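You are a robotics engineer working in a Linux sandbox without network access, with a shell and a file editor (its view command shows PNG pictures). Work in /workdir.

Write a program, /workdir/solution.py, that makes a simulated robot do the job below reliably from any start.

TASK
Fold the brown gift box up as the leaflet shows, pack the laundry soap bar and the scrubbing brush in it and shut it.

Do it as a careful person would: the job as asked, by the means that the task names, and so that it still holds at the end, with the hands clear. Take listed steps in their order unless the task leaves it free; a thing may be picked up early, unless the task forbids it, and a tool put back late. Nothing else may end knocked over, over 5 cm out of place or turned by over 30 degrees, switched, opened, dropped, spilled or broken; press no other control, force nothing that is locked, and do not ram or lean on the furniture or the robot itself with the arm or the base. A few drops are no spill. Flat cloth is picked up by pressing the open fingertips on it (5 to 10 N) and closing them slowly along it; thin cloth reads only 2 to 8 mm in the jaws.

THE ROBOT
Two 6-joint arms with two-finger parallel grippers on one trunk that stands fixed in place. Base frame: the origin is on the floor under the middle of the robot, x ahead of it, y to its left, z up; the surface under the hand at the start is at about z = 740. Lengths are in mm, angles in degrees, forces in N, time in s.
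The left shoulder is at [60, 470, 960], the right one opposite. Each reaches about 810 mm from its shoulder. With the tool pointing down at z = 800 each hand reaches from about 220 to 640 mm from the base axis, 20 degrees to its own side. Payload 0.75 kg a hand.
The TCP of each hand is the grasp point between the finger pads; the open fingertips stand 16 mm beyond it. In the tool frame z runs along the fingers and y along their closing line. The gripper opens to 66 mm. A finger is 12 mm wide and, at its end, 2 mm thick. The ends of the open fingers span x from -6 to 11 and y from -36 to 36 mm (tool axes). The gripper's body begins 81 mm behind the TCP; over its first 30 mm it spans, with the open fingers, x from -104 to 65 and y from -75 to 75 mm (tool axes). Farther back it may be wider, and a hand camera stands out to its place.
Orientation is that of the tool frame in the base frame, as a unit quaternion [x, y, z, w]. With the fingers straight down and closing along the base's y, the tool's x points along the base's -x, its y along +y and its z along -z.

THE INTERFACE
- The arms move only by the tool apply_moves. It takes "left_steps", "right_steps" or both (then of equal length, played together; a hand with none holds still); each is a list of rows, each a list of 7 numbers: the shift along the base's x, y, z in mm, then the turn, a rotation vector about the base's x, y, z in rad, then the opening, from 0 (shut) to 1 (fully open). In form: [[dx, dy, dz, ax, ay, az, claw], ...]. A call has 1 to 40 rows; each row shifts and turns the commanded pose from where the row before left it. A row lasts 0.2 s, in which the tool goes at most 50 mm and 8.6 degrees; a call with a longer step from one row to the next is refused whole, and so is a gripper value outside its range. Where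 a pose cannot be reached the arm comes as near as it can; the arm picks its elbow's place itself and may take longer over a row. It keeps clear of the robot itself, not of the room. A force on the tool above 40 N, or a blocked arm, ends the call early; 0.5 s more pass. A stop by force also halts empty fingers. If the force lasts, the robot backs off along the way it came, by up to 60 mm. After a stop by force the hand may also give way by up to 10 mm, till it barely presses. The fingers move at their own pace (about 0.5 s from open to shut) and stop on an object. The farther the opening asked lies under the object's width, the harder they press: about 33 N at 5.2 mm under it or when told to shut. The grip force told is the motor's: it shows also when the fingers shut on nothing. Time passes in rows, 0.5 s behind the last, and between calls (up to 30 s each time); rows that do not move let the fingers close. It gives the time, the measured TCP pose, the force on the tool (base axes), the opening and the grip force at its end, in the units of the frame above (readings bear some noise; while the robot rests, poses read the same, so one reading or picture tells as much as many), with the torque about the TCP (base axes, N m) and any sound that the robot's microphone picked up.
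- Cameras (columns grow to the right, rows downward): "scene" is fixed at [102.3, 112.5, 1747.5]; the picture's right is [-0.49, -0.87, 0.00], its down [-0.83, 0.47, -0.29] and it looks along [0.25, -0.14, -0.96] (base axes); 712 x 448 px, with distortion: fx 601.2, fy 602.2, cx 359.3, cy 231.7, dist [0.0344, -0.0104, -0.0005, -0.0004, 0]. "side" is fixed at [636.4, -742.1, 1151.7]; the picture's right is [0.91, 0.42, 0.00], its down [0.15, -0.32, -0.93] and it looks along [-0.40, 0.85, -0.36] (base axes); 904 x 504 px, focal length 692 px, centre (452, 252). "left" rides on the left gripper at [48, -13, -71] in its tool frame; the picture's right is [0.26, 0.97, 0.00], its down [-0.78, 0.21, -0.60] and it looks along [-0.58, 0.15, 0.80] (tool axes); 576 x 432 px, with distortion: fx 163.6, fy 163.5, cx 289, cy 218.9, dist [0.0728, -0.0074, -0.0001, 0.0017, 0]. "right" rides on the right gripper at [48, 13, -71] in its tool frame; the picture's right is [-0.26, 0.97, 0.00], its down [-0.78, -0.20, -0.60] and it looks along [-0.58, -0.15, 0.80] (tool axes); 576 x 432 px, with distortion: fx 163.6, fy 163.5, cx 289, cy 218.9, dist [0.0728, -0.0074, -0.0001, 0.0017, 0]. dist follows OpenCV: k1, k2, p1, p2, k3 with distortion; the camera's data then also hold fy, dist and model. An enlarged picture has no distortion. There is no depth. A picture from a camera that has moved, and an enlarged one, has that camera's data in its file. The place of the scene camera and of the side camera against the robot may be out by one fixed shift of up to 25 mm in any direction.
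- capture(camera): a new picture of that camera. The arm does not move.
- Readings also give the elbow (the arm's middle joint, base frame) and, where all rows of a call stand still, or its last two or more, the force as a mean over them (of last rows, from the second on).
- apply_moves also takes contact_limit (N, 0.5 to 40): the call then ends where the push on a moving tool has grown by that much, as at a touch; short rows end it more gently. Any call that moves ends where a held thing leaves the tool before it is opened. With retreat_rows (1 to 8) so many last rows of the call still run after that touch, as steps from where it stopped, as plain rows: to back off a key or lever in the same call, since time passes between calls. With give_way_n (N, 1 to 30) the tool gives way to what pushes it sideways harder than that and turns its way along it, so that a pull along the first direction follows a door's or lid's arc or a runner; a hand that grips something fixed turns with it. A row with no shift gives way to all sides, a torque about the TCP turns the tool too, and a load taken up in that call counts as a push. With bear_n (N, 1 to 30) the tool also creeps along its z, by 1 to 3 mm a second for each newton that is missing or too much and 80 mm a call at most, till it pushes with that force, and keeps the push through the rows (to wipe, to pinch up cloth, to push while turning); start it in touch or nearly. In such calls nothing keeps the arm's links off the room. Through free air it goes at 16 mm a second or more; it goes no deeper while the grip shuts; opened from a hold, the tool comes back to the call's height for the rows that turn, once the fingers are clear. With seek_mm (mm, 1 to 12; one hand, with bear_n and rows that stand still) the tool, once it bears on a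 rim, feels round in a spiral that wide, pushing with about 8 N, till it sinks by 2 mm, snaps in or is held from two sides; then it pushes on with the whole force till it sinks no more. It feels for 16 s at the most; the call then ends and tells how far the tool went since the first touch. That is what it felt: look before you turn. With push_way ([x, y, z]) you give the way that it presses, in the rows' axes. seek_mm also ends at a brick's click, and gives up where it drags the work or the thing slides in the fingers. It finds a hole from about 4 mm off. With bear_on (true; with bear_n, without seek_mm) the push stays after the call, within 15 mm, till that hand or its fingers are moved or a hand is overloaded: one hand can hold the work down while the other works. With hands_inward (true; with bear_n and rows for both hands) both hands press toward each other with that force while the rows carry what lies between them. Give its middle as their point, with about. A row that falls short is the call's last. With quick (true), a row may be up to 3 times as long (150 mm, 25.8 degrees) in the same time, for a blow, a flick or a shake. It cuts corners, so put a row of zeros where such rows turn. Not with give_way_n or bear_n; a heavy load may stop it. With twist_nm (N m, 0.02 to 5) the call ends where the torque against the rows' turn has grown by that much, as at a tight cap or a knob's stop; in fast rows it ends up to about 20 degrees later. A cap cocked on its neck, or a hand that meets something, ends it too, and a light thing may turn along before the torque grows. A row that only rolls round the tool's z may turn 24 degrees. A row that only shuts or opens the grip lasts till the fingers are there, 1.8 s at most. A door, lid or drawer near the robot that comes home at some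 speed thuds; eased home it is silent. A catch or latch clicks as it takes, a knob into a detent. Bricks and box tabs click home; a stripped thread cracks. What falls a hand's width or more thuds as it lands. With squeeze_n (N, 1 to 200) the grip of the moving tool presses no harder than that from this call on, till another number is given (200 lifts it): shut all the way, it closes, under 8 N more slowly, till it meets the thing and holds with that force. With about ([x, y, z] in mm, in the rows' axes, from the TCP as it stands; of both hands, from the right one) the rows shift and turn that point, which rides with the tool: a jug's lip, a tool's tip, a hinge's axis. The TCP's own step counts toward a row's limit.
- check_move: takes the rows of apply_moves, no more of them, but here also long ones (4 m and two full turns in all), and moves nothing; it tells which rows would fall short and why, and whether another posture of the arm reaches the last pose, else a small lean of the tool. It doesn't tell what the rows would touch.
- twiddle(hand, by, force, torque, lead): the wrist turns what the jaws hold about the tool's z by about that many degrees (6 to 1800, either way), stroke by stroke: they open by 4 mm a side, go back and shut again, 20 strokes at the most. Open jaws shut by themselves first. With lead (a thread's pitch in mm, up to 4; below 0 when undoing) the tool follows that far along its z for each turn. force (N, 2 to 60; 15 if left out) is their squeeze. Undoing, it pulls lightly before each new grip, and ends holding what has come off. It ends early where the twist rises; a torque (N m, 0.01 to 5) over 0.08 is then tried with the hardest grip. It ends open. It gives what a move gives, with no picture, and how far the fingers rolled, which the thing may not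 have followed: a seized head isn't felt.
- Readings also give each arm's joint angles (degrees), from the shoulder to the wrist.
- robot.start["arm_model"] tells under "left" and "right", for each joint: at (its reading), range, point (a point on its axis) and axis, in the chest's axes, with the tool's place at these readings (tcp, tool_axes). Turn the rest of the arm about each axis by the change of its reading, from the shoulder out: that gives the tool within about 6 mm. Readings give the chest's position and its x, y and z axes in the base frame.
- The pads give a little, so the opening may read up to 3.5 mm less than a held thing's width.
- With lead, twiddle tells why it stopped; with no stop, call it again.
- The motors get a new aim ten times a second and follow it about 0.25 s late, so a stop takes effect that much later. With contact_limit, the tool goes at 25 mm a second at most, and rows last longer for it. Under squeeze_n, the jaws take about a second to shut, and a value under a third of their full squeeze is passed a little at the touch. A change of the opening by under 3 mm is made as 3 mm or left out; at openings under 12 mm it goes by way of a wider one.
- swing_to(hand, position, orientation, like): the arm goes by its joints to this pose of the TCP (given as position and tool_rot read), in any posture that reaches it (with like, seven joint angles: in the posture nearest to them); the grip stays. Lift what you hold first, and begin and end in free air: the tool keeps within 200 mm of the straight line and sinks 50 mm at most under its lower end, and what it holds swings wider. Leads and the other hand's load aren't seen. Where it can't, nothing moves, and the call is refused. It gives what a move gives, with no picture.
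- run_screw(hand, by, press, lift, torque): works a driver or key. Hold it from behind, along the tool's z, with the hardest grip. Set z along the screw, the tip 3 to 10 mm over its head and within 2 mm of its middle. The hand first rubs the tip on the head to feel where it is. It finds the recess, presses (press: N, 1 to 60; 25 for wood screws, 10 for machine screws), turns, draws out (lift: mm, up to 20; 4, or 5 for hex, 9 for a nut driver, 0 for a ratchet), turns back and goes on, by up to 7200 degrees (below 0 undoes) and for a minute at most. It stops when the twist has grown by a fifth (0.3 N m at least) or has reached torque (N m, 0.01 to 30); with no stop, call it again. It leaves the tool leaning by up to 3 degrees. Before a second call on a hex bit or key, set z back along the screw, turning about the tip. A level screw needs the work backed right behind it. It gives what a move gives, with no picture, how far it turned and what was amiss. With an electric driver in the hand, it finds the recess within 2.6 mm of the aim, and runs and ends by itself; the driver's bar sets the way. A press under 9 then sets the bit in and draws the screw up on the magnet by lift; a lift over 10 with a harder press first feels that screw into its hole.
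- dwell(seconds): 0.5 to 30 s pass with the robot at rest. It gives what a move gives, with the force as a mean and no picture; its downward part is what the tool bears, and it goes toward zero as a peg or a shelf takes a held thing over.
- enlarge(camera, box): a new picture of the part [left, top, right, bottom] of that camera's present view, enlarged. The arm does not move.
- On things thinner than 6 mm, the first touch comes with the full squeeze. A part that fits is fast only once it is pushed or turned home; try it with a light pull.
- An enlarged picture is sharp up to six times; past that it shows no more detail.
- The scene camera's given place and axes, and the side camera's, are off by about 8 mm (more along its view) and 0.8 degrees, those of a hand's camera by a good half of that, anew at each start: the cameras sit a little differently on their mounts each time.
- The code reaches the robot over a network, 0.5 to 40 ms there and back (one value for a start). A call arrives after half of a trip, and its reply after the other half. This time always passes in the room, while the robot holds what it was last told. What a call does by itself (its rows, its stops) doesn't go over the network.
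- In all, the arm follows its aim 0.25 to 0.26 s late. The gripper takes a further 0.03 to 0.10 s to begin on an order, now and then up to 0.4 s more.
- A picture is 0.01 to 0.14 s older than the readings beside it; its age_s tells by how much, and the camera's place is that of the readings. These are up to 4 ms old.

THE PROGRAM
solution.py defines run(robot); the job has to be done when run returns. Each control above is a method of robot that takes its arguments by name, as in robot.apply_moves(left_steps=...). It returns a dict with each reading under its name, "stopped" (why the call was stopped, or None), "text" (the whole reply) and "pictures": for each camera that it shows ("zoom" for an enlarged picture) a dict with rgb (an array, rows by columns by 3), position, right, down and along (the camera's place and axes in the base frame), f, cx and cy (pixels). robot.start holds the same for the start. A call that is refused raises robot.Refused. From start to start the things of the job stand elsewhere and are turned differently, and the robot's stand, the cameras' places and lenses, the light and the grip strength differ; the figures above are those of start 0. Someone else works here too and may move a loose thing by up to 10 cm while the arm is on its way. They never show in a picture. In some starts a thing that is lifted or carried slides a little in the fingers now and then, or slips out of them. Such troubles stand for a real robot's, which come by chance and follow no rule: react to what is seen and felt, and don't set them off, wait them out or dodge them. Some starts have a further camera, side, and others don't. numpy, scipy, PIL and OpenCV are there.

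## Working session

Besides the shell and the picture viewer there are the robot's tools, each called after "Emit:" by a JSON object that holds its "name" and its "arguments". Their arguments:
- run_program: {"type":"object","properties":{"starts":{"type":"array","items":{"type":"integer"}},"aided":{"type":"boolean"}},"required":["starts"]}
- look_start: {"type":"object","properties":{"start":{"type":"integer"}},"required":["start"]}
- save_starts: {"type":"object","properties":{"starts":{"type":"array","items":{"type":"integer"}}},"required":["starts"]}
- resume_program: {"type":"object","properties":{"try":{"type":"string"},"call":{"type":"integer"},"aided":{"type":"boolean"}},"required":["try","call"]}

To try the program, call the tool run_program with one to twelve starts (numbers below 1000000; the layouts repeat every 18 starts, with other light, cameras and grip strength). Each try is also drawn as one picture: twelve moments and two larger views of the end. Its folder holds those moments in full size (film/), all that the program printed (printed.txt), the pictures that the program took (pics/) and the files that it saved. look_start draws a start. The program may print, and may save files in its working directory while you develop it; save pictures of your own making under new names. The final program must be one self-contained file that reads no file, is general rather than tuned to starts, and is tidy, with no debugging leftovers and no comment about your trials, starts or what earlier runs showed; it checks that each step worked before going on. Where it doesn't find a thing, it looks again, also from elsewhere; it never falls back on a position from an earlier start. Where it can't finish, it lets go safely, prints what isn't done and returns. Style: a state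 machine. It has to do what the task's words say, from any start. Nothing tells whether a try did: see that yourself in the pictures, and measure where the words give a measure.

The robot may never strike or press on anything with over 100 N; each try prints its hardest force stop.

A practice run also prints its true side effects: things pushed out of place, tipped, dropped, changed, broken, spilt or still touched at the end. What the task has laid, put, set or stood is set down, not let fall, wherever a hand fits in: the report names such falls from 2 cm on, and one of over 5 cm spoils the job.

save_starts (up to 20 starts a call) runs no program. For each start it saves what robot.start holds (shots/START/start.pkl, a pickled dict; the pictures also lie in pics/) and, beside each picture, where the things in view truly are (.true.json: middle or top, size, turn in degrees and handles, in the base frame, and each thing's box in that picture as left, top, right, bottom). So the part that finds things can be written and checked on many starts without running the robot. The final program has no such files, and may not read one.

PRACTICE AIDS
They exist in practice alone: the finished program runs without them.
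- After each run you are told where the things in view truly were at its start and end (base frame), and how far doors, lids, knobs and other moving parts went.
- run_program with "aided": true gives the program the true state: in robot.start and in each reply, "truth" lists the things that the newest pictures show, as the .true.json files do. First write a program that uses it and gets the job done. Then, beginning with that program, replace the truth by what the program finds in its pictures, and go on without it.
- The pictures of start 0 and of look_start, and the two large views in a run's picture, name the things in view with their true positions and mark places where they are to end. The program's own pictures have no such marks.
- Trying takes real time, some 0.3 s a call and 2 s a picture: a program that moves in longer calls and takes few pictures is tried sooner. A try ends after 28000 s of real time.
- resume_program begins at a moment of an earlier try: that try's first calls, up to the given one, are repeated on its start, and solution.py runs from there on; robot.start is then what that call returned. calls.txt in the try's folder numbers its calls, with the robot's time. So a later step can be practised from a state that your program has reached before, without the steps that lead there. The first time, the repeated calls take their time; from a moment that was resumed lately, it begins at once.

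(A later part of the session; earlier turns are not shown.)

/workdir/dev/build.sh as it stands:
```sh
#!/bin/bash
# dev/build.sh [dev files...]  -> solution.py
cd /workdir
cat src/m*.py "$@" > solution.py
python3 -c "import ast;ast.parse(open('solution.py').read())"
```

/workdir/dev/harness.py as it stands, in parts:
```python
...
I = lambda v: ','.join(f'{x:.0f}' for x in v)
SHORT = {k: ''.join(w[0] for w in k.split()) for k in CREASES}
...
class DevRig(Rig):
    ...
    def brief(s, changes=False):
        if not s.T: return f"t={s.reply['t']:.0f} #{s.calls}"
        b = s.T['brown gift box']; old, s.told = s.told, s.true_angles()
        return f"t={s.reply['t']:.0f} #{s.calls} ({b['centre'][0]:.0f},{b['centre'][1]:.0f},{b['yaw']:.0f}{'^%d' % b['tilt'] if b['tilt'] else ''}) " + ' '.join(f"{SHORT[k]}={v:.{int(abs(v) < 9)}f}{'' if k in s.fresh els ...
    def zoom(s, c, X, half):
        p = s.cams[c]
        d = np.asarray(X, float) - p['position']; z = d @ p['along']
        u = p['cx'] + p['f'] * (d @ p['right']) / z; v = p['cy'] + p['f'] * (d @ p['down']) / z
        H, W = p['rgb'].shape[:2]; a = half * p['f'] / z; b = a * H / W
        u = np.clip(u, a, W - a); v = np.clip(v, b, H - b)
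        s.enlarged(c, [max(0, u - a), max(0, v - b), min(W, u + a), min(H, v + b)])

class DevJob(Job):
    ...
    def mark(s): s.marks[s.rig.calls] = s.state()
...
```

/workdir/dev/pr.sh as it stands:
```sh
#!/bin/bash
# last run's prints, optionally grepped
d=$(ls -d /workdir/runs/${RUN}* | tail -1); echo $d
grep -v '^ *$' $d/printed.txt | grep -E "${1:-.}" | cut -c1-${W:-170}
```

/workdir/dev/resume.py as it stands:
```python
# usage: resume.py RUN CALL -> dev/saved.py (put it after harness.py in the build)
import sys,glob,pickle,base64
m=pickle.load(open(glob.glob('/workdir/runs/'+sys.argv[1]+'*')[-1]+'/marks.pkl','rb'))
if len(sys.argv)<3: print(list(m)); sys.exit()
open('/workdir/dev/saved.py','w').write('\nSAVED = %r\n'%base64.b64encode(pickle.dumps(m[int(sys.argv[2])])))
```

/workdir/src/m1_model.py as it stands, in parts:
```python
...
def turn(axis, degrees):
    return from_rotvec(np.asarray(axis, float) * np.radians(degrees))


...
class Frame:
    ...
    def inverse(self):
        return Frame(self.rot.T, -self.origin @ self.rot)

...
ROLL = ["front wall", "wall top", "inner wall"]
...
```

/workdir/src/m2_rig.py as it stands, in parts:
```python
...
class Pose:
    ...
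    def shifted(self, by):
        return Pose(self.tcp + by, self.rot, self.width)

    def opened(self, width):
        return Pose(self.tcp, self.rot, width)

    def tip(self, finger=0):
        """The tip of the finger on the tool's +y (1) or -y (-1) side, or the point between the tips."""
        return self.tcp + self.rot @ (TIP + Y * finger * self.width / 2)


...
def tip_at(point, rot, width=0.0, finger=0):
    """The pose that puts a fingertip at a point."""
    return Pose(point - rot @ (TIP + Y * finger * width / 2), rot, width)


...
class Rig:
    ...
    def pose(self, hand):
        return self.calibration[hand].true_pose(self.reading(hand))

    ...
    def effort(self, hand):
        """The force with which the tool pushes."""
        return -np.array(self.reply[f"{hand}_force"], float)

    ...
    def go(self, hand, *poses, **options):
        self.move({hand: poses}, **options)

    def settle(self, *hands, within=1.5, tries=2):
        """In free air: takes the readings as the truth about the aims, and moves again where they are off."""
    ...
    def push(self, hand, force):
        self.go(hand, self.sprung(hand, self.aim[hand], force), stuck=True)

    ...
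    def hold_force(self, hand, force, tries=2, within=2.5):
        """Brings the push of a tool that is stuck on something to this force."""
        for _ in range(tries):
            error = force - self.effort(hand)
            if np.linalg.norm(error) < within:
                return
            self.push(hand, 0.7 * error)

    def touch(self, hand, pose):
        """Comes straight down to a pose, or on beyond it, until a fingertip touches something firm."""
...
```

Emit:
{"name": "resume_program", "arguments": {"try": "051_start15", "call": 398, "aided": true}}

```text
start 15: the program ran to its end; ended at 535 s after 31 calls; force stops 0; side effects: gift box is still touched; gift box back is still touched; picture: runs/052_start15/film.png
truly, at the start (base frame, mm): brown gift box middle [398.0, 58.0, 741.0], turned 38.0 degrees; laundry soap bar middle [357.0, -330.0, 754.0], turned 12.0 degrees; brown gift box inside top [397.0, 60.0, 743.0], turned 38.0 degrees; scrubbing brush middle [336.0, -225.0, 755.0], turned 8.0 degrees; brown gift box back wall middle [333.0, 141.0, 741.0], turned to -0.0 degrees (shut 90.0, open 0.0); brown gift box left back ear middle [240.0, 65.0, 741.0], turned to 0.0 degrees (shut 90.0, open 0.0); brown gift box left side middle [303.0, -16.0, 741.0], turned to 0.0 degrees (shut 90.0, open 0.0); brown gift box lid middle [271.0, 220.0, 741.0], turned to -0.0 degrees (shut 90.0, open 0.0); brown gift box right back ear middle [429.0, 213.0, 741.0], turned to 0.0 degrees (shut 90.0, open 0.0); brown gift box right side middle [493.0, 133.0, 741.0], turned to -0.0 degrees (shut 90.0, open 0.0); brown gift box left lid wing middle [184.0, 156.0, 741.0], turned to 0.0 degrees (shut 90.0, open 0.0); brown gift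 box left front ear middle [367.0, -96.0, 741.0], turned to -0.0 degrees (shut 90.0, open 0.0); brown gift box front wall middle [463.0, -24.0, 741.0], turned to -0.0 degrees (shut 90.0, open 0.0); brown gift box right lid wing middle [355.0, 290.0, 741.0], turned to 0.0 degrees (shut 90.0, open 0.0); brown gift box wall top middle [483.0, -50.0, 741.0], turned to -0.0 degrees (shut 90.0, open 0.0); brown gift box right front ear middle [556.0, 52.0, 741.0], turned to -0.0 degrees (shut 90.0, open 0.0)
truly, at the end (base frame, mm): brown gift box middle [376.0, 37.0, 741.0], turned -20.0 degrees; laundry soap bar middle [357.0, -330.0, 754.0], turned 12.0 degrees; brown gift box inside top [377.0, 38.0, 743.0], turned -20.0 degrees; scrubbing brush middle [336.0, -225.0, 755.0], turned 8.0 degrees; brown gift box front wall middle [350.0, -36.0, 770.0], turned to 89.8 degrees (shut 90.0, open 0.0); brown gift box inner wall middle [353.0, -29.0, 772.0], turned to 107.0 degrees (shut 90.0, open 0.0); brown gift box back wall middle [412.0, 136.0, 741.0], turned to -0.0 degrees (shut 90.0, open 0.0); brown gift box wall top middle [351.0, -32.0, 800.0], turned to 72.0 degrees (shut 90.0, open 0.0); brown gift box left front ear middle [292.0, -11.0, 771.0], turned to 89.6 degrees (shut 90.0, open 0.0); brown gift box left back ear middle [341.0, 126.0, 771.0], turned to 91.4 degrees (shut 90.0, open 0.0); brown gift box right front ear middle [411.0, -54.0, 771.0], turned to 89.6 degrees (shut 90.0, open 0.0); brown gift box lid middle [445.0, 230.0, 742.0], turned to 0.0 degrees (shut 90.0, open 0.0); brown gift box right back ear middle [459.0, 81.0, 771.0], turned to 97.4 degrees (shut 90.0, open 0.0); brown gift box left side middle [289.0, 68.0, 770.0], turned to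 88.4 degrees (shut 90.0, open 0.0); brown gift box left lid wing middle [344.0, 270.0, 742.0], turned to 0.1 degrees (shut 90.0, open 0.0); brown gift box right side middle [463.0, 6.0, 770.0], turned to 88.4 degrees (shut 90.0, open 0.0)
truly, parts that move: brown gift box back wall turns from 90 (shut) to 0 (open) degrees: -0 at the start, -0 to 0.5 on the way, -0 at the end; brown gift box left back ear turns from 90 (shut) to 0 (open) degrees: 0 at the start, 0 to 91.5 on the way, 91.4 at the end; brown gift box left side turns from 90 (shut) to 0 (open) degrees: 0 at the start, 0 to 92 on the way, 88.4 at the end; brown gift box lid turns from 90 (shut) to 0 (open) degrees: -0 at the start, -0.1 to 0.1 on the way, 0 at the end; brown gift box right back ear turns from 90 (shut) to 0 (open) degrees: 0 at the start, 0 to 97.5 on the way, 97.4 at the end; brown gift box right side turns from 90 (shut) to 0 (open) degrees: -0 at the start, -0 to 92 on the way, 88.4 at the end; brown gift box left lid wing turns from 90 (shut) to 0 (open) degrees: 0 at the start, 0 to 0.1 on the way, 0.1 at the end; brown gift box left front ear turns from 90 (shut) to 0 (open) degrees: -0 at the start, -0 to 97.1 on the way, 89.6 at the end
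```

```bash
cd /workdir; dev/pr.sh | head -40
```

```text
/workdir/runs/052_start15
   NOTE taken
== RollOver inner wall right cost 3.4
   lag [-0. -1.  1.] tip -25,-149,87 F 2,6,-3 fw=46.9 wt=3.8 iw=11.6 ls=86.4 lfe=95.2 w=29.6 t=516 #408 (378,40,-20) fw
   lag [1. 1. 0.] tip -26,-81,100 F 1,6,-0 fw=83.9 wt=4.5 iw=11.8 ls=86.4 lfe=95.2 w=29.6 t=518 #409 (378,40,-20^1) 
   lag [1. 1. 2.] tip -26,-63,96 F 2,7,-2 fw=90.6 wt=10.9 iw=17.6 ls=86.4 lfe=95.2 w=33.1 t=519 #410 (378,40,-20) fw
   lag [2. 3. 5.] tip -25,-49,83 F 2,10,-4 fw=90.7 wt=36.3 iw=22.6 ls=86.4 lfe=96.4 w=41.3 t=520 #411 (378,40,-20) fw
   lag [1. 5. 6.] tip -25,-38,70 F 3,9,-3 fw=90.7 wt=61.0 iw=22.5 ls=86.3 lfe=97.1 w=51.9 t=521 #412 (378,40,-20) fw
   lag [-0.  2.  2.] tip -24,-30,58 F 2,9,-7 fw=90.7 wt=69.9 iw=29.0 ls=86.4 lfe=96.8 w=59.3 t=522 #413 (378,40,-20) fw
   lag [-1.  1.  1.] tip -24,-27,46 F 2,8,-5 fw=90.6 wt=66.8 iw=47.7 ls=86.8 lfe=95.5 w=59.7 t=522 #414 (378,40,-20) fw
   lag [1. 3. 7.] tip -24,-33,28 F 2,4,-4 fw=89.7 wt=76.7 iw=58.6 ls=87.9 lfe=92.2 w=56.9 t=524 #415 (378,40,-20) fw
   lag [1. 2. 3.] tip -25,-39,22 F -1,-2,-5 fw=88.0 wt=83.8 iw=60.4 ls=88.8 lfe=89.5 w=50.3 t=525 #416 (378,40,-20) fw
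   lag [2. 3. 5.] tip -25,-48,12 F -3,-10,4 fw=88.8 wt=91.1 iw=66.1 ls=89.2 lfe=89.7 w=42.9 t=525 #417 (378,40,-20) fw
   lag [1. 1. 4.] tip -26,-53,9 F -2,-15,4 fw=89.0 wt=91.4 iw=71.1 ls=89.3 lfe=89.9 w=35.5 t=527 #418 (378,40,-20) fw
   pinched tip -26,-63,9 F 2,10,-6 fw=89.7 wt=77.3 iw=91.2 ls=88.5 lfe=90.2 w=19.5 t=528 #419 (376,37,-20) fw
   hold (-6, 5) tip -25,-73,10 F 0,1,-2 fw=90.2 wt=69.9 iw=110.2 ls=88.4 lfe=89.8 w=8.6 t=529 #420 (377,37,-20) fw
   hold (-6, 6) tip -25,-74,10 F 2,0,-1 fw=90.1 wt=70.2 iw=109.9 ls=88.4 lfe=89.7 w=8.6 t=529 #421 (377,37,-20) fw
   hold (-10, 6) tip -25,-74,10 F -2,-14,1 fw=90.0 wt=70.4 iw=109.7 ls=88.4 lfe=89.6 w=8.6 t=530 #422 (377,37,-20) fw
   hold (-10, 6) tip -26,-74,11 F 2,-3,3 fw=90.0 wt=70.4 iw=109.7 ls=88.4 lfe=89.6 w=8.6 t=531 #423 (376,37,-20) fw
   hold (-3, -8) tip -26,-74,10 F 0,-6,0 fw=90.0 wt=70.8 iw=109.3 ls=88.4 lfe=89.6 w=8.6 t=532 #424 (376,37,-20) fw
   hold (-3, -10) tip -26,-74,10 F 2,-0,-5 fw=90.0 wt=71.1 iw=109.0 ls=88.4 lfe=89.6 w=8.6 t=532 #425 (376,36,-20) fw
   hold (-3, 0) tip -26,-74,10 F -1,-5,-4 fw=90.0 wt=71.2 iw=109.0 ls=88.4 lfe=89.6 w=8.6 t=533 #426 (376,36,-20) fw
   eased tip -26,-73,7 F 2,9,-4 fw=89.8 wt=72.0 iw=107.0 ls=88.4 lfe=89.6 w=16.0 t=534 #428 (376,36,-20) fw
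   open tip -26,-62,7 F 1,5,-5 fw=89.8 wt=72.0 iw=107.0 ls=88.4 lfe=89.6 w=39.4 t=535 #429 (376,37,-20) fw
END t=535 #429 (376,37,-20) fw=90 wt=72 iw=107 ls=88 lfe=90 lbe=91 rs=88 rfe=90 rbe=97
```

```bash
cd /workdir
cat > dev/t3.py <<'EOF'

def fine(job):
    T = job.rig.T
    return ' '.join(f"{SHORT[k]}={T[k]['now']}" for k in (*ROLL, 'left side', 'left front ear'))

def main(job):
    rig, hand, box = job.rig, 'right', job.world.box
    note = lambda tag: print('  ', tag, 'tip', I(box.inverse()(rig.pose(hand).tip())), 'F', I(box.rot.T @ rig.effort(hand)), fine(job), rig.brief()[:26])
    here = rig.pose(hand)
    mid = box([-25, -73, 8])
    rig.go(hand, tip_at(mid, here.rot, 44), tip_at(mid + Z * 80, here.rot, 44), step=15); note('up')
    rot = turn(Z, -45) @ here.rot
    ridge = box([-15, -72, 61.5])
    rig.go(hand, tip_at(ridge + Z * 25, rot, 0)); rig.settle(hand)
    rig.touch(hand, tip_at(ridge, rot, 0)); note('touch')
    for f in (14, 20, 26, 30):
        rig.hold_force(hand, -Z * f, tries=1, within=0); note(f'press {f}')
    for k in range(4):
        for d in ((0, -6, 0), (0, 12, 0), (0, -6, 0)):
            rig.push(hand, box.rot @ d)
        note('rocked')
    for k in range(2):
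        for d in ((-6, 0, 0), (12, 0, 0), (-6, 0, 0)):
            rig.push(hand, box.rot @ d)
        note('rocked x')
    p = rig.pose(hand).opened(0)
    rig.go(hand, p, p.shifted(Z * 25), step=8); note('off'); job.mark()
    rig.zoom('side', box([0, -50, 30]), 150)
EOF
python3 dev/resume.py 052 429 && dev/build.sh dev/harness.py dev/saved.py dev/t3.py && echo ok
```

```text
ok
```

Emit:
{"name": "resume_program", "arguments": {"try": "052_start15", "call": 429, "aided": true}}

```text
start 15: the program ran to its end; ended at 562 s after 31 calls; force stops 0; side effects: gift box back is still touched; picture: runs/053_start15/film.png
truly, at the start (base frame, mm): brown gift box middle [398.0, 58.0, 741.0], turned 38.0 degrees; laundry soap bar middle [357.0, -330.0, 754.0], turned 12.0 degrees; brown gift box inside top [397.0, 60.0, 743.0], turned 38.0 degrees; scrubbing brush middle [336.0, -225.0, 755.0], turned 8.0 degrees; brown gift box back wall middle [333.0, 141.0, 741.0], turned to -0.0 degrees (shut 90.0, open 0.0); brown gift box left back ear middle [240.0, 65.0, 741.0], turned to 0.0 degrees (shut 90.0, open 0.0); brown gift box left side middle [303.0, -16.0, 741.0], turned to 0.0 degrees (shut 90.0, open 0.0); brown gift box lid middle [271.0, 220.0, 741.0], turned to -0.0 degrees (shut 90.0, open 0.0); brown gift box right back ear middle [429.0, 213.0, 741.0], turned to 0.0 degrees (shut 90.0, open 0.0); brown gift box right side middle [493.0, 133.0, 741.0], turned to -0.0 degrees (shut 90.0, open 0.0); brown gift box left lid wing middle [184.0, 156.0, 741.0], turned to 0.0 degrees (shut 90.0, open 0.0); brown gift box left front ear middle [367.0, -96.0, 741.0], turned to -0.0 degrees (shut 90.0, open 0.0); brown gift box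 front wall middle [463.0, -24.0, 741.0], turned to -0.0 degrees (shut 90.0, open 0.0); brown gift box right lid wing middle [355.0, 290.0, 741.0], turned to 0.0 degrees (shut 90.0, open 0.0); brown gift box wall top middle [483.0, -50.0, 741.0], turned to -0.0 degrees (shut 90.0, open 0.0); brown gift box right front ear middle [556.0, 52.0, 741.0], turned to -0.0 degrees (shut 90.0, open 0.0)
truly, at the end (base frame, mm): brown gift box middle [376.0, 37.0, 742.0], turned -20.0 degrees; laundry soap bar middle [357.0, -330.0, 754.0], turned 12.0 degrees; brown gift box inside top [377.0, 38.0, 743.0], turned -20.0 degrees; scrubbing brush middle [336.0, -225.0, 755.0], turned 8.0 degrees; brown gift box back wall middle [412.0, 136.0, 741.0], turned to -0.0 degrees (shut 90.0, open 0.0); brown gift box wall top middle [351.0, -33.0, 798.0], turned to 94.8 degrees (shut 90.0, open 0.0); brown gift box inner wall middle [353.0, -29.0, 770.0], turned to 84.4 degrees (shut 90.0, open 0.0); brown gift box front wall middle [350.0, -36.0, 770.0], turned to 89.5 degrees (shut 90.0, open 0.0); brown gift box left back ear middle [342.0, 126.0, 770.0], turned to 91.4 degrees (shut 90.0, open 0.0); brown gift box left front ear middle [293.0, -12.0, 770.0], turned to 89.6 degrees (shut 90.0, open 0.0); brown gift box lid middle [445.0, 230.0, 742.0], turned to 0.1 degrees (shut 90.0, open 0.0); brown gift box right front ear middle [410.0, -53.0, 770.0], turned to 89.6 degrees (shut 90.0, open 0.0); brown gift box right back ear middle [458.0, 81.0, 770.0], turned to 97.4 degrees (shut 90.0, open 0.0); brown gift box left lid wing middle [344.0, 270.0, 742.0], turned to 0.1 degrees (shut 90.0, open 0.0); brown gift box left side middle [290.0, 67.0, 770.0], turned to 89.8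 degrees (shut 90.0, open 0.0); brown gift box right side middle [462.0, 6.0, 770.0], turned to 89.8 degrees (shut 90.0, open 0.0)
truly, parts that move: brown gift box back wall turns from 90 (shut) to 0 (open) degrees: -0 at the start, -0 to 0.5 on the way, -0 at the end; brown gift box left back ear turns from 90 (shut) to 0 (open) degrees: 0 at the start, 0 to 91.5 on the way, 91.4 at the end; brown gift box left side turns from 90 (shut) to 0 (open) degrees: 0 at the start, 0 to 89.8 on the way, 89.8 at the end; brown gift box lid turns from 90 (shut) to 0 (open) degrees: -0 at the start, -0 to 0.1 on the way, 0.1 at the end; brown gift box right back ear turns from 90 (shut) to 0 (open) degrees: 0 at the start, 0 to 97.5 on the way, 97.4 at the end; brown gift box right side turns from 90 (shut) to 0 (open) degrees: -0 at the start, -0 to 89.8 on the way, 89.8 at the end; brown gift box left lid wing turns from 90 (shut) to 0 (open) degrees: 0 at the start, 0 to 0.1 on the way, 0.1 at the end; brown gift box left front ear turns from 90 (shut) to 0 (open) degrees: -0 at the start, -0 to 97.1 on the way, 89.6 at the end
```

```bash
cd /workdir; dev/pr.sh | head -40
```

```text
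/workdir/runs/053_start15
   up tip -26,-75,82 F -0,-2,4 fw=89.8 wt=72.0 iw=107.0 ls=88.4 lfe=89.6 t=537 #430 (376,37,-20) fw
   NOTE heard: click, click
   touch tip -15,-67,60 F -1,-2,-9 fw=89.6 wt=80.7 iw=98.4 ls=88.8 lfe=89.6 t=543 #436 (376,37,-20) fw
   press 14 tip -15,-67,60 F 1,4,-15 fw=89.6 wt=80.7 iw=98.4 ls=88.8 lfe=89.6 t=544 #437 (376,37,-20) fw
   press 20 tip -15,-67,59 F 1,1,-18 fw=89.6 wt=81.1 iw=98.1 ls=88.8 lfe=89.6 t=544 #438 (376,37,-20) fw
   press 26 tip -15,-67,59 F 0,-1,-22 fw=89.5 wt=82.1 iw=97.1 ls=88.8 lfe=89.6 t=545 #439 (376,37,-20) fw
   press 30 tip -15,-67,59 F 0,3,-28 fw=89.5 wt=84.6 iw=94.7 ls=88.9 lfe=89.6 t=546 #440 (376,37,-20) fw
   rocked tip -15,-67,58 F -0,1,-27 fw=89.5 wt=90.5 iw=88.8 ls=89.2 lfe=89.6 t=548 #443 (376,37,-20) fw
   rocked tip -15,-67,58 F 2,2,-28 fw=89.5 wt=91.2 iw=88.1 ls=89.3 lfe=89.6 t=550 #446 (376,37,-20) fw
   rocked tip -15,-67,57 F 0,1,-29 fw=89.5 wt=92.2 iw=87.1 ls=89.4 lfe=89.7 t=553 #449 (376,37,-20) fw
   rocked tip -15,-67,57 F -0,1,-28 fw=89.5 wt=93.5 iw=85.8 ls=89.6 lfe=89.6 t=555 #452 (376,37,-20) fw
   rocked x tip -15,-67,57 F -2,-3,-30 fw=89.5 wt=94.2 iw=85.1 ls=89.7 lfe=89.6 t=557 #455 (376,37,-20) fw
   rocked x tip -15,-67,57 F -1,-2,-27 fw=89.5 wt=94.8 iw=84.4 ls=89.8 lfe=89.6 t=560 #458 (376,37,-20) fw
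   off tip -14,-66,81 F 0,-1,4 fw=89.5 wt=94.8 iw=84.4 ls=89.8 lfe=89.6 t=562 #459 (376,37,-20) fw
END t=562 #460 (376,37,-20) fw=90 wt=95 iw=84 ls=90 lfe=90 lbe=91 rs=90 rfe=90 rbe=97
```

```bash
cd /workdir
cat src/m4_vision.py
```

```text
# ---------------------------------------------------------------- seeing the box

class View:
    """One picture. Cardboard stands out by its `tone`, the log of red over blue, whatever the light."""

    def __init__(self, source, picture, reading=None):
        self.source, self.reading = source, reading
        axes = np.stack([picture[key] for key in ("right", "down", "along")], 1)
        self.camera = self.given = Frame(Rotation.from_matrix(axes).as_matrix(), np.array(picture["position"], float))
        self.focal = np.array([picture["f"], picture.get("fy", picture["f"])])
        self.centre = np.array([picture["cx"], picture["cy"]])
        self.lens = np.array(picture.get("dist", np.zeros(5)), float)
        log = np.log(cv2.GaussianBlur(np.float32(picture["rgb"]), (0, 0), 0.7) + 8)
        lit = log.max(-1) > np.percentile(log[..., 0], 85) - 1.15
        self.maps = np.dstack([log[..., 0] - log[..., 2], log.mean(-1), cv2.erode(np.float32(lit), np.ones((3, 3)))])

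    def gain(self, square):
        return 1 + square * (self.lens[0] + square * (self.lens[1] + square * self.lens[4]))

    def project(self, points):
        """The pixels of points in the base frame; far outside the picture for what the lens cannot show."""
        local = (points - self.camera.origin) @ self.camera.rot
        x, y = (local[..., i] / np.maximum(local[..., 2], 1e-3) for i in (0, 1))
        square = np.minimum(x * x + y * y, 5.0)
        gain, (p1, p2) = self.gain(square), self.lens[2:4]
        bent = np.stack([x * gain + 2 * p1 * x * y + p2 * (square + 2 * x * x),
                         y * gain + 2 * p2 * x * y + p1 * (square + 2 * y * y)], -1)
        return np.where(square[..., None] < 5, self.centre + self.focal * bent, -9999.0)

    def sample(self, pixels):
        """Tone, lightness and whether they can be trusted, at an array of pixels."""
        flat = np.float32(pixels).reshape(-1, 2)
        padded = np.pad(flat, ((0, -len(flat) % 512 or 512), (0, 0))).reshape(-1, 512, 2)
        found = cv2.remap(self.maps, padded, None, cv2.INTER_LINEAR, borderMode=cv2.BORDER_CONSTANT)
        return found.reshape(-1, 3)[:len(flat)].reshape(*pixels.shape[:-1], 3)

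    def mask(self, balls, radii, blocks):
        """Leaves out of the picture these spheres and these cuboids, each given as a frame and two corners."""
        height, width = self.maps.shape[:2]
        bent = (np.dstack(np.meshgrid(np.arange(1.5, width, 4), np.arange(1.5, height, 4))) - self.centre) / self.focal
        straight = bent
        for _ in range(6):
            straight = bent / self.gain(np.minimum((straight * straight).sum(-1, keepdims=True), 5))
        rays = unit(np.dstack([straight, np.ones(straight.shape[:2])])) @ self.camera.rot.T
        balls = balls - self.camera.origin
        reach = np.linalg.norm(balls, axis=1)
        apart = reach > radii + 8
        hidden = (rays @ balls[apart].T > np.sqrt(reach[apart] ** 2 - radii[apart] ** 2)).any(-1)
        for frame, low, high in blocks:
            eye, way = frame.inverse()(self.camera.origin), rays @ frame.rot + 1e-9
            near, far = np.sort([(low - eye) / way, (high - eye) / way], 0)
            hidden |= np.maximum(near.max(-1), 0) < far.min(-1)
        self.maps[..., 2] *= cv2.resize(np.float32(~hidden), (width, height))


class Outline:
    """The panels as convex slabs, and their outlines cut into short straight pieces, on the flat blank."""
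    PIECE = 17.0

    def __init__(self):
        self.names = list(PANELS)
        self.planes = np.tile([0.0, 0.0, 1.0, BOARD], (len(PANELS), 10, 1))
        self.planes[:, -1] = 0, 0, -1, 0
        pieces = []
        for number, panel in enumerate(PANELS.values()):
            corners = np.pad(panel.outline, ((0, 0), (0, 1)))
            for edge, (a, b) in enumerate(zip(corners, np.roll(corners, 1, 0))):
                out = unit(np.cross(b - a, Z))
                out *= np.sign(out @ (a - corners.mean(0)))
                self.planes[number, edge] = *out, out @ a
                count = int(np.ceil(np.linalg.norm(b - a) / self.PIECE))
                pieces += [(number, a + (b - a) * (i + 0.5) / count, (b - a) / count, out) for i in range(count)]
        self.panel, self.middle, self.span, self.out = map(np.array, zip(*pieces))
        tabs = (self.middle[:, 1] < -195) & (abs(abs(self.middle[:, 0]) - 52) < 16)
        self.middle[tabs] -= Y * 2.4
        self.carries = np.array([[crease in lineage(name) for crease in CREASES] for name in PANELS])

    def posed(self, box, angles):
        """The rotations and origins of all panels in the base frame."""
        frames = panel_frames(angles)
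        return (box.rot @ np.array([frames[name].rot for name in self.names]),
                box(np.array([frames[name].origin for name in self.names])))

    def first_hit(self, rots, origins, eye, points):
        """How far beyond each point the ray from the eye first meets a panel, and which one."""
        normals = self.planes[..., :3] @ np.swapaxes(rots, 1, 2)
        gaps = self.planes[..., 3] - (normals * (eye - origins)[:, None]).sum(-1)
        rates = (unit(points - eye) @ normals.reshape(-1, 3).T).reshape(-1, *gaps.shape) + 1e-12
        enter = np.where(rates < 0, gaps / rates, 0).max(-1)
        leave = np.where(rates > 0, gaps / rates, np.inf).min(-1)
        hits = np.where(enter < leave, enter, np.inf)
        return hits.min(-1) - np.linalg.norm(points - eye, axis=-1), hits.argmin(-1)

    def contours(self, view, rots, origins, among=None):
        """The pieces of outline that the camera sees against the table or against cardboard well behind them."""
        chosen = np.arange(len(self.panel)) if among is None else np.flatnonzero(among[self.panel])
        panel, eye = self.panel[chosen], view.camera.origin
        middle, span, out = ((rots[panel] @ part[chosen, :, None])[..., 0] for part in (self.middle, self.span, self.out))
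        up, middle = rots[panel, :, 2], middle + origins[panel]
        sight = eye - middle - up * BOARD / 2
        above, before = (sight * up).sum(-1, keepdims=True), (sight * out).sum(-1, keepdims=True)
        on_top = (above > 0) != (before > 0)
        middle = middle + up * BOARD * on_top
        across = unit(out * abs(above) + up * abs(before) * (2 * on_top - 1))
        stride = view.project(middle + across) - view.project(middle)
        seen = np.flatnonzero(view.sample(view.project(middle + across))[:, 1] > 0)
        behind, backing = self.first_hit(rots, origins, eye, middle[seen] + across[seen] * 2.5)
        inside, _ = self.first_hit(rots, origins, eye, middle[seen] - across[seen] * 0.7)
        flush = (abs(((middle[seen] - origins[backing]) * rots[backing, :, 2]).sum(-1)) < 7) & (behind < np.inf)
        kept = (behind > 7) & (inside > -9) & ~flush
        seen = seen[kept]
        return Contours(panel[seen], middle[seen], span[seen], across[seen], stride[seen], np.isinf(behind[kept]))


@dataclass
class Contours:
    """Pieces of the box's contours in one view. `across` points away from the cardboard; `stride` is a mm of it in pixels."""
    panel: np.ndarray
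    middle: np.ndarray
    span: np.ndarray
    across: np.ndarray
    stride: np.ndarray
    bare: np.ndarray

    @property
    def scale(self):
        return np.linalg.norm(self.stride, axis=-1)

    def evidence(self, view, reach):
        """How much it looks like such a contour, from 0 to 1, at each pixel up to `reach` from where it should be."""
        points = view.project(self.middle[:, None] + self.span[:, None] * np.linspace(-0.4, 0.4, 5)[:, None])
        steps = np.arange(-reach - 2, reach + 3)[:, None] * unit(self.stride)[:, None, None]
        found = view.sample(points[:, :, None] + steps)
        profile, trusted = found.mean(1), found[..., 2].mean(1) > 0.7
        drop = (profile[:, :-4] + profile[:, 1:-3] - profile[:, 3:-1] - profile[:, 4:]) / 2
        strength = np.where(self.bare[:, None], np.maximum(drop[..., 0], 0) / 0.15, abs(drop[..., 1]) / 0.2)
        return strength ** 2 / (1 + strength ** 2), trusted[:, :-4] & trusted[:, 4:], strength

    def offsets(self, view, spread):
        """How far out each piece is seen, in mm, and how sure that is. `spread` is the doubt beforehand, in pixels."""
        reach = int(min(40, 2.5 * spread.max(initial=0) + 2))
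        likeness, trusted, strength = self.evidence(view, reach)
        peaks = (strength[:, 1:-1] >= strength[:, :-2]) & (strength[:, 1:-1] > strength[:, 2:]) & trusted[:, 1:-1]
        steps = np.arange(1 - reach, reach)
        scores = np.where(peaks, likeness[:, 1:-1] ** 2 * np.exp(-0.5 * (steps / spread[:, None]) ** 2), 0)
        best, rows = scores.argmax(1), np.arange(len(scores))
        low, top, high = (strength[rows, best + i] for i in range(3))
        shift = steps[best] + 0.5 * (high - low) / np.maximum(2 * top - low - high, 1e-6)
        return shift / self.scale, scores.max(1) / (scores.sum(1) + 0.06)

    def support(self, view, slack):
        """For each piece, from -1 to 1, whether the picture shows it within `slack` mm; 0 where it cannot tell."""
        likeness, trusted, _ = self.evidence(view, 4)
        near = np.exp(-0.5 * (np.arange(-4, 5) / (1.0 + slack * self.scale[:, None])) ** 4)
        length = np.linalg.norm(view.project(self.middle + self.span) - view.project(self.middle), axis=-1)
        weight = trusted[:, 4] * np.minimum(length / 12, 1) * np.where(self.bare, 1, 0.7)
        return weight * np.clip(3 * ((likeness * trusted * near).max(1) - 0.42), -1, 1), weight


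OUTLINE = Outline()


class Ground:
    """A view laid onto the table top: how much warmer and how much lighter than the table each cell looks."""
    CELL = 4.0
    CORNER = np.array([40.0, -660.0])
    SHAPE = (220, 330)

    def __init__(self, view):
        self.eye = view.camera.origin
        self.cells = self.CORNER + self.CELL * np.moveaxis(np.indices(self.SHAPE), 0, -1)
        tone, light, trust = np.moveaxis(view.sample(view.project(np.dstack([self.cells, np.full(self.SHAPE, TABLE_Z)]))), -1, 0)
        self.known = (trust > 0.9) & (np.linalg.norm(self.cells - self.eye[:2], axis=-1) < 4 * (self.eye[2] - TABLE_Z))
        middle = self.known & (abs(self.cells - (450, 0)) < (230, 450)).all(-1)
        self.known &= middle.sum() > 500
        grey = np.percentile(tone[middle], 18) if self.known.any() else 0.0
        self.warmth = tone - grey
        self.lightness = light - (np.median(light[middle & (abs(self.warmth) < 0.08)]) if self.known.any() else 0.0)

    def rising(self, values, low, high):
        """-1 up to `low`, 1 from `high` on, 0 where the cell was not seen."""
        return np.float32(np.interp(values, (low, high), (-1, 1)) * self.known)

    def cover(self, solids, shape, corner):
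        """Which cells of a map with that corner are hidden by convex solids, given by their corners."""
        covered = np.zeros(shape, np.uint8)
        for corners in solids:
            scale = (self.eye[2] - TABLE_Z) / np.maximum(self.eye[2] - corners[:, 2:], 100)
            shadow = (self.eye[:2] + (corners[:, :2] - self.eye[:2]) * scale - corner) / self.CELL
            cv2.fillConvexPoly(covered, cv2.convexHull(np.int32(shadow[:, ::-1] * 8)), 1, cv2.LINE_8, 3)
        return covered

    def leave_out(self, solids, margin=8):
        grown = np.ones((2 * int(margin / self.CELL) + 1,) * 2)
        self.known &= cv2.dilate(self.cover(solids, self.SHAPE, self.CORNER), grown) == 0

    def match(self, likeness, place, solids, rim):
        """How well solids that stand at `place` would fit at each cell instead."""
        extent = abs(np.vstack(solids) - (*place[:2], TABLE_Z)).max(0)
        half = int(min(130, (extent[:2].max() + extent[2] + 2.5 * rim) / self.CELL))
        shape = self.cover(solids, (2 * half + 1, 2 * half + 1), place[:2] - half * self.CELL)
        template = shape - cv2.GaussianBlur(np.float32(shape), (0, 0), rim / self.CELL)
        return cv2.matchTemplate(np.pad(likeness, half), template, cv2.TM_CCORR) / (abs(template).sum() + 1e-6)


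def best_place(grounds, likenesses, solids, near, reach, yaws, rim):
    """The place on the table, within reach of `near`, where solids fit best, and how well they fit there."""
    allowed = np.linalg.norm(grounds[0].cells - near[:2], axis=-1) < reach
    best = (-np.inf, None)
    for yaw in yaws:
        frame = on_table([*near[:2], yaw])
        fit = sum(ground.match(likeness, near, [frame(corners) for corners in solids], rim)
                  for ground, likeness in zip(grounds, likenesses))
        cell = np.unravel_index(np.where(allowed, fit, -np.inf).argmax(), fit.shape)
        if fit[cell] > best[0]:
            best = (fit[cell], np.array([*grounds[0].cells[cell], yaw]))
    return best


def slabs(angles):
    """The corners of each panel, in the box frame."""
    return [frame(np.pad(PANELS[name].outline, ((0, 0), (0, 1)), constant_values=BOARD))
            for name, frame in panel_frames(angles).items()]


def block(name):
    """The corners of a loose thing, from the middle of its foot."""
    return np.array(list(itertools.product((-0.5, 0.5), (-0.5, 0.5), (0, 1)))) * SIZES[name]


def find_edge(grounds, near):
    """The table's edge next to the robot: a line with floor on this side of it and table on the other."""
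    cells = grounds[0].cells
    floor = sum(np.interp(ground.warmth, (0.07, 0.17), (-1, 1)) * ground.known for ground in grounds)
    floor = np.clip(floor + 0.15 * (cells[..., 0] < 200), -1, 1) * (np.linalg.norm(cells - near[:2], axis=-1) < 480)
    best = (-np.inf, None)
    for yaw in range(-64, 65, 2):
        depth = np.clip(cells @ (cosd(yaw), sind(yaw)) / Ground.CELL + 20, 0, None).astype(int)
        both, table = (np.cumsum(np.bincount(depth.ravel(), part.ravel())) for part in (floor, np.minimum(floor, 0)))
        lines = np.arange(40, 20 + near[:2] @ (cosd(yaw), sind(yaw)) / Ground.CELL, dtype=int)
        gains = 2 * both[lines] - both[lines - 15] - both[lines + 6] + table[lines]
        if len(lines) and gains.max() > best[0]:
            best = (gains.max(), on_table([*(turn(Z, yaw)[:2, 0] * Ground.CELL * (lines[gains.argmax()] - 19)), yaw]))
    return best[1]


def find_leaflet(grounds, edge, near):
    """The foot of the leaflet, a light board that leans back, and how well it fits."""
    likenesses = [ground.rising(cv2.morphologyEx(ground.lightness, cv2.MORPH_CLOSE, np.ones((7, 7))), 0.12, 0.32)
                  for ground in grounds]
    place = np.array([*(near[:2] + edge.rot[:2, 0] * 300), edge.flat()[2]])
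    for reach, turns in ((260, range(-30, 31, 6)), (50, range(-6, 7, 2))):
        fit, place = best_place(grounds, likenesses, [LEAFLET], place, reach, place[2] + np.array(turns), 25)
    return fit, on_table(place)


def find_thing(name, grounds, near, reach):
    """Where the blue and white soap bar or the wooden brush lies, and how well it fits."""
    if name == "brush":
        likenesses = [ground.rising(np.maximum(ground.warmth, -ground.lightness - 0.4), 0.25, 0.5) for ground in grounds]
    else:
        likenesses = [ground.rising(np.maximum(-ground.warmth, ground.lightness - abs(ground.warmth)), 0.15, 0.4)
                      for ground in grounds]
    place = np.array([*near[:2], 0.0])
    for reach, turns in ((reach, range(0, 180, 12)), (30, range(-12, 13, 3))):
        fit, place = best_place(grounds, likenesses, [block(name)], place, reach, place[2] + np.array(turns), 9)
    return fit, on_table(place)


def twist(before, after):
    """The small motion from one frame to another, as the shift of the base's origin and the turn."""
    spin = to_rotvec(after.rot @ before.rot.T)
    return np.append(after.origin - before.origin - np.cross(spin, before.origin), spin)


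FINGER_OUTLINE = np.array([(15.6, 17.5, -20), (8.75, 0.3, 16.4), (-1.25, 0, 15.6), (-17.7, 4.5, -30)])


class Sight:
    """A Kalman filter over the box's place, its creases, and how the arms and the cameras truly stand."""
    PART = {"box": slice(0, 3), "angles": slice(3, 17), "left": slice(17, 35), "right": slice(35, 53), "scene": slice(53, 59)}
    DRIFT = np.concatenate([[0.3, 0.3, 0.1], np.full(14, 0.5), Calibration.DRIFT, Calibration.DRIFT, [0.3] * 3, [0.01] * 3])

    def __init__(self):
        self.state = np.zeros(len(self.DRIFT))
        self.cov = np.diag(np.concatenate([self.DRIFT[:17], Calibration.SPREAD, Calibration.SPREAD, [14] * 3, [0.6] * 3]) ** 2)

    @property
    def box(self):
        return on_table(self.state[:3])

    @property
    def angles(self):
        return dict(zip(CREASES, self.state[self.PART["angles"]].tolist()))

    def calibration(self, hand):
        return Calibration(hand, self.state[self.PART[hand]])

    def assume(self, index, values, spreads):
        """Forgets what was known of a part of the state, and takes these values for it."""
        index = np.atleast_1d(np.arange(len(self.state))[index])
        self.state[index], self.cov[index], self.cov[:, index] = values, 0, 0
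        self.cov[index, index] = np.square(spreads)

    def loosen(self, slid):
        self.cov[:3, :3] += np.diag([slid, slid, slid / 2.5]) ** 2

    def assume_angle(self, name, angle, spread):
        self.assume(3 + CREASES.index(name), angle, spread)

    def camera(self, view, change=0.0):
        values = self.state[self.PART[view.source]] + change
        if view.source not in HANDS:
            return nudged(view.given, values)
        calibration = Calibration(view.source, values)
        return calibration.camera(calibration.true_pose(view.reading))

    def camera_twists(self, view):
        steps = np.eye(len(self.state[self.PART[view.source]])) * 0.05
        return np.array([twist(self.camera(view), self.camera(view, step)) for step in steps]).T / 0.05

    def box_twists(self, rots, origins):
        """How a unit of each of the box's coordinates, and a degree of each crease, move what they carry."""
        points, axes = (np.array(part)[..., None] for part in zip(*map(crease_axis, CREASES)))
        points = np.vstack([self.box.origin, (rots[1:] @ points)[..., 0] + origins[1:]])
        axes = np.radians(np.vstack([Z, (rots[1:] @ axes)[..., 0]]))
        return np.vstack([np.eye(6)[:2], np.hstack([np.cross(points, axes), axes])]).T

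    def refine(self, views, among=None, rounds=7):
        """Takes in what the views show of the contours of the panels, looking ever closer round where they should be."""
        start, prior = self.state.copy(), self.cov + np.diag(self.DRIFT ** 2)
        firmness, cov = np.linalg.inv(prior), 0.0
        twists = [self.camera_twists(view) for view in views]
        for width in 0.55 ** np.arange(rounds):
            posed_panels, found = OUTLINE.posed(self.box, self.angles), []
            box_twists = self.box_twists(*posed_panels)
            for view, camera_twists in zip(views, twists):
                view.camera = self.camera(view)
                contours = OUTLINE.contours(view, *posed_panels, among)
                wrenches = np.hstack([contours.across, np.cross(contours.middle, contours.across)])
                rows = np.zeros((len(wrenches), len(start)))
                rows[:, :17] = wrenches @ box_twists
                rows[:, 3:17] *= OUTLINE.carries[contours.panel]
                rows[:, self.PART[view.source]] = -wrenches @ camera_twists
                doubt = np.sqrt((rows @ (prior * width ** 2 + cov) * rows).sum(1))
                offsets, sure = contours.offsets(view, doubt * contours.scale + 1.2)
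                noise = (0.6 / contours.scale) ** 2 + np.where(contours.bare, 0.6, 1.5) ** 2 + (doubt / 4) ** 2
                found.append((rows, offsets, sure, noise))
            rows, offsets, sure, noise = map(np.concatenate, zip(*found))
            weights = sure / noise
            for _ in range(5):
                cov = np.linalg.inv(firmness + rows.T @ (rows * weights[:, None]))
                change = cov @ (rows.T @ (weights * offsets) - firmness @ (self.state - start))
                weights = sure / (noise + (offsets - rows @ change) ** 2)
            self.state = self.state + change
        self.cov = cov
        for view in views:
            view.camera = self.camera(view)

    def support(self, views, angles, among=None, slack=1.0):
        """For each panel, how much speaks for its contours on balance, and how much of them is in view."""
        posed_panels, sums = OUTLINE.posed(self.box, angles), np.zeros((2, len(PANELS)))
        for view in views:
            contours = OUTLINE.contours(view, *posed_panels, among)
            sums += [np.bincount(contours.panel, part, len(PANELS)) for part in contours.support(view, slack)]
        return sums

    def see_fingers(self, view):
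        """Finds how a hand's camera sits on its mount from the dark outlines of the open fingers."""
        corners = np.array([(FINGER_OUTLINE + Y * view.reading.width / 2) * (1, finger, 1) for finger in (1, -1)])
        points = corners[:, :-1, None] + np.diff(corners, axis=1)[:, :, None] * np.linspace(0.2, 0.8, 6)[:, None]
        values, firmness = np.zeros(6), np.diag(Calibration.SPREAD[Calibration.MOUNT] ** -2)

        def pixels(mount):
            view.camera = Calibration(view.source, np.append(np.zeros(12), mount)).mount
            return view.project(points)

        for reach in (22, 9, 7, 5, 5):
            at = pixels(values)
            out = unit(at[:, :, -1] - at[:, :, 0])[:, :, None, ::-1] * (1, -1)
            out = out * np.sign(((at - at[:, ::2].mean((1, 2))[:, None, None]) * out).sum(-1).mean(-1))[..., None, None]
            steps = np.arange(-reach, reach, 0.5)
            light = view.sample(at[..., None, :] + steps[:, None] * out[..., None, :])[..., 1]
            rise = light[..., 4:] - light[..., :-4]
            near = abs(steps - steps[rise.argmax(-1) + 2][..., None] - 0.5) < 3
            slope = np.maximum(np.gradient(np.exp(light), axis=-1), 0) * near + 1e-9
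            offsets, sure = (slope @ steps / slope.sum(-1)).ravel(), rise.max(-1) > 0.5
            sure[:, 1] &= reach < 8
            rows = np.array([((pixels(values + step) - at) * out).sum(-1).ravel() for step in np.eye(6) * 0.1]).T / 0.1
            change = np.zeros(6)
            for misfit in (20, reach / 3, reach / 6, reach / 6):
                weights = 2 * sure.ravel() / (1 + ((offsets - rows @ change) / misfit) ** 2)
                cov = np.linalg.inv(firmness + rows.T @ (rows * weights[:, None]))
                change = cov @ (rows.T @ (weights * offsets) - firmness @ values)
            values = values + change
        mount = slice(self.PART[view.source].stop - 6, self.PART[view.source].stop)
        self.assume(mount, values, 0)
        self.cov[mount, mount] = 1.5 * cov
        view.camera = self.camera(view)

    def search_box(self, views, near, reach, turn_by):
        """Looks for the box all over a part of the table."""
        grounds = [Ground(view) for view in views]
        likenesses = [ground.rising(ground.warmth, 0.2, 0.45) for ground in grounds]
        yaws = near[2] + np.arange(-turn_by, turn_by + 1, 5)
        self.assume(self.PART["box"], best_place(grounds, likenesses, slabs(self.angles), near, reach, yaws, 14)[1], (8, 8, 2.5))

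    def agreement(self, views, among=None):
        """From -1 to 1, how well the views show the box as it is taken to be."""
        support, weight = self.support(views, self.angles, among).sum(1)
        return support / (weight + 4)

    def try_refine(self, views, among=None):
        """Refines, but goes back to what was known before if the views do not agree with the outcome."""
        before = self.state.copy(), self.cov.copy()
        self.refine(views, among)
        if self.agreement(views, among) > 0.35:
            return True
        self.state, self.cov = before
        for view in views:
            view.camera = self.camera(view)
        return False

    def scan(self, views, among, names, choices, margin):
        """Takes that one of these settings of some creases which the views show best, by a margin over the present one."""
        angles = self.angles
        choices = np.vstack([[angles[name] for name in names], choices])
        scores = np.array([self.support(views, {**angles, **dict(zip(names, choice))}, among, 1.5)[0].sum() for choice in choices])
        best = np.argmax(scores - margin * np.minimum(abs(choices - choices[0]).sum(1) / 15, 1))
        if best:
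            for name, angle in zip(names, choices[best]):
                self.assume_angle(name, angle, 3.0)

    def track(self, views, doubtful):
        """Finds the box in new views, and the angles of the creases named and of any others that do not fit."""
        def carried(creases):
            return OUTLINE.carries[:, np.isin(CREASES, list(creases))].any(1)

        place = self.state[:3].copy()
        self.loosen(5.0)
        for reach, turn_by in ((40, 15), (170, 45), (500, 180), (None, None)):
            if self.try_refine(views, ~carried(doubtful)):
                break
            if reach is None:
                self.assume(self.PART["box"], place, (5, 5, 2.5))
                raise Trouble("the box is not to be seen")
            self.search_box(views, place, reach, turn_by)
        for name in CREASES:
            among = carried([name]) & ~carried(other for other in doubtful if name in lineage(other)[1:])
            support, weight = self.support(views, self.angles, among, 1.5).sum(1)
            if name == "wall top" or not (name in doubtful or support < 0.2 * weight - 1):
                continue
            names, choices = [name], np.arange(-48 if name in EARS else 0, 121, 3)[:, None]
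            if name == "inner wall":
                names, choices = ROLL[1:], [(part * bend, bend - part * bend) for bend in range(0, 181, 5) for part in (0.1, 0.3, 0.5)]
            self.scan(views, among, names, choices, 1.5 if name in doubtful else 5.0)
        if not self.try_refine(views):
            raise Trouble("the box does not look as it should")
```

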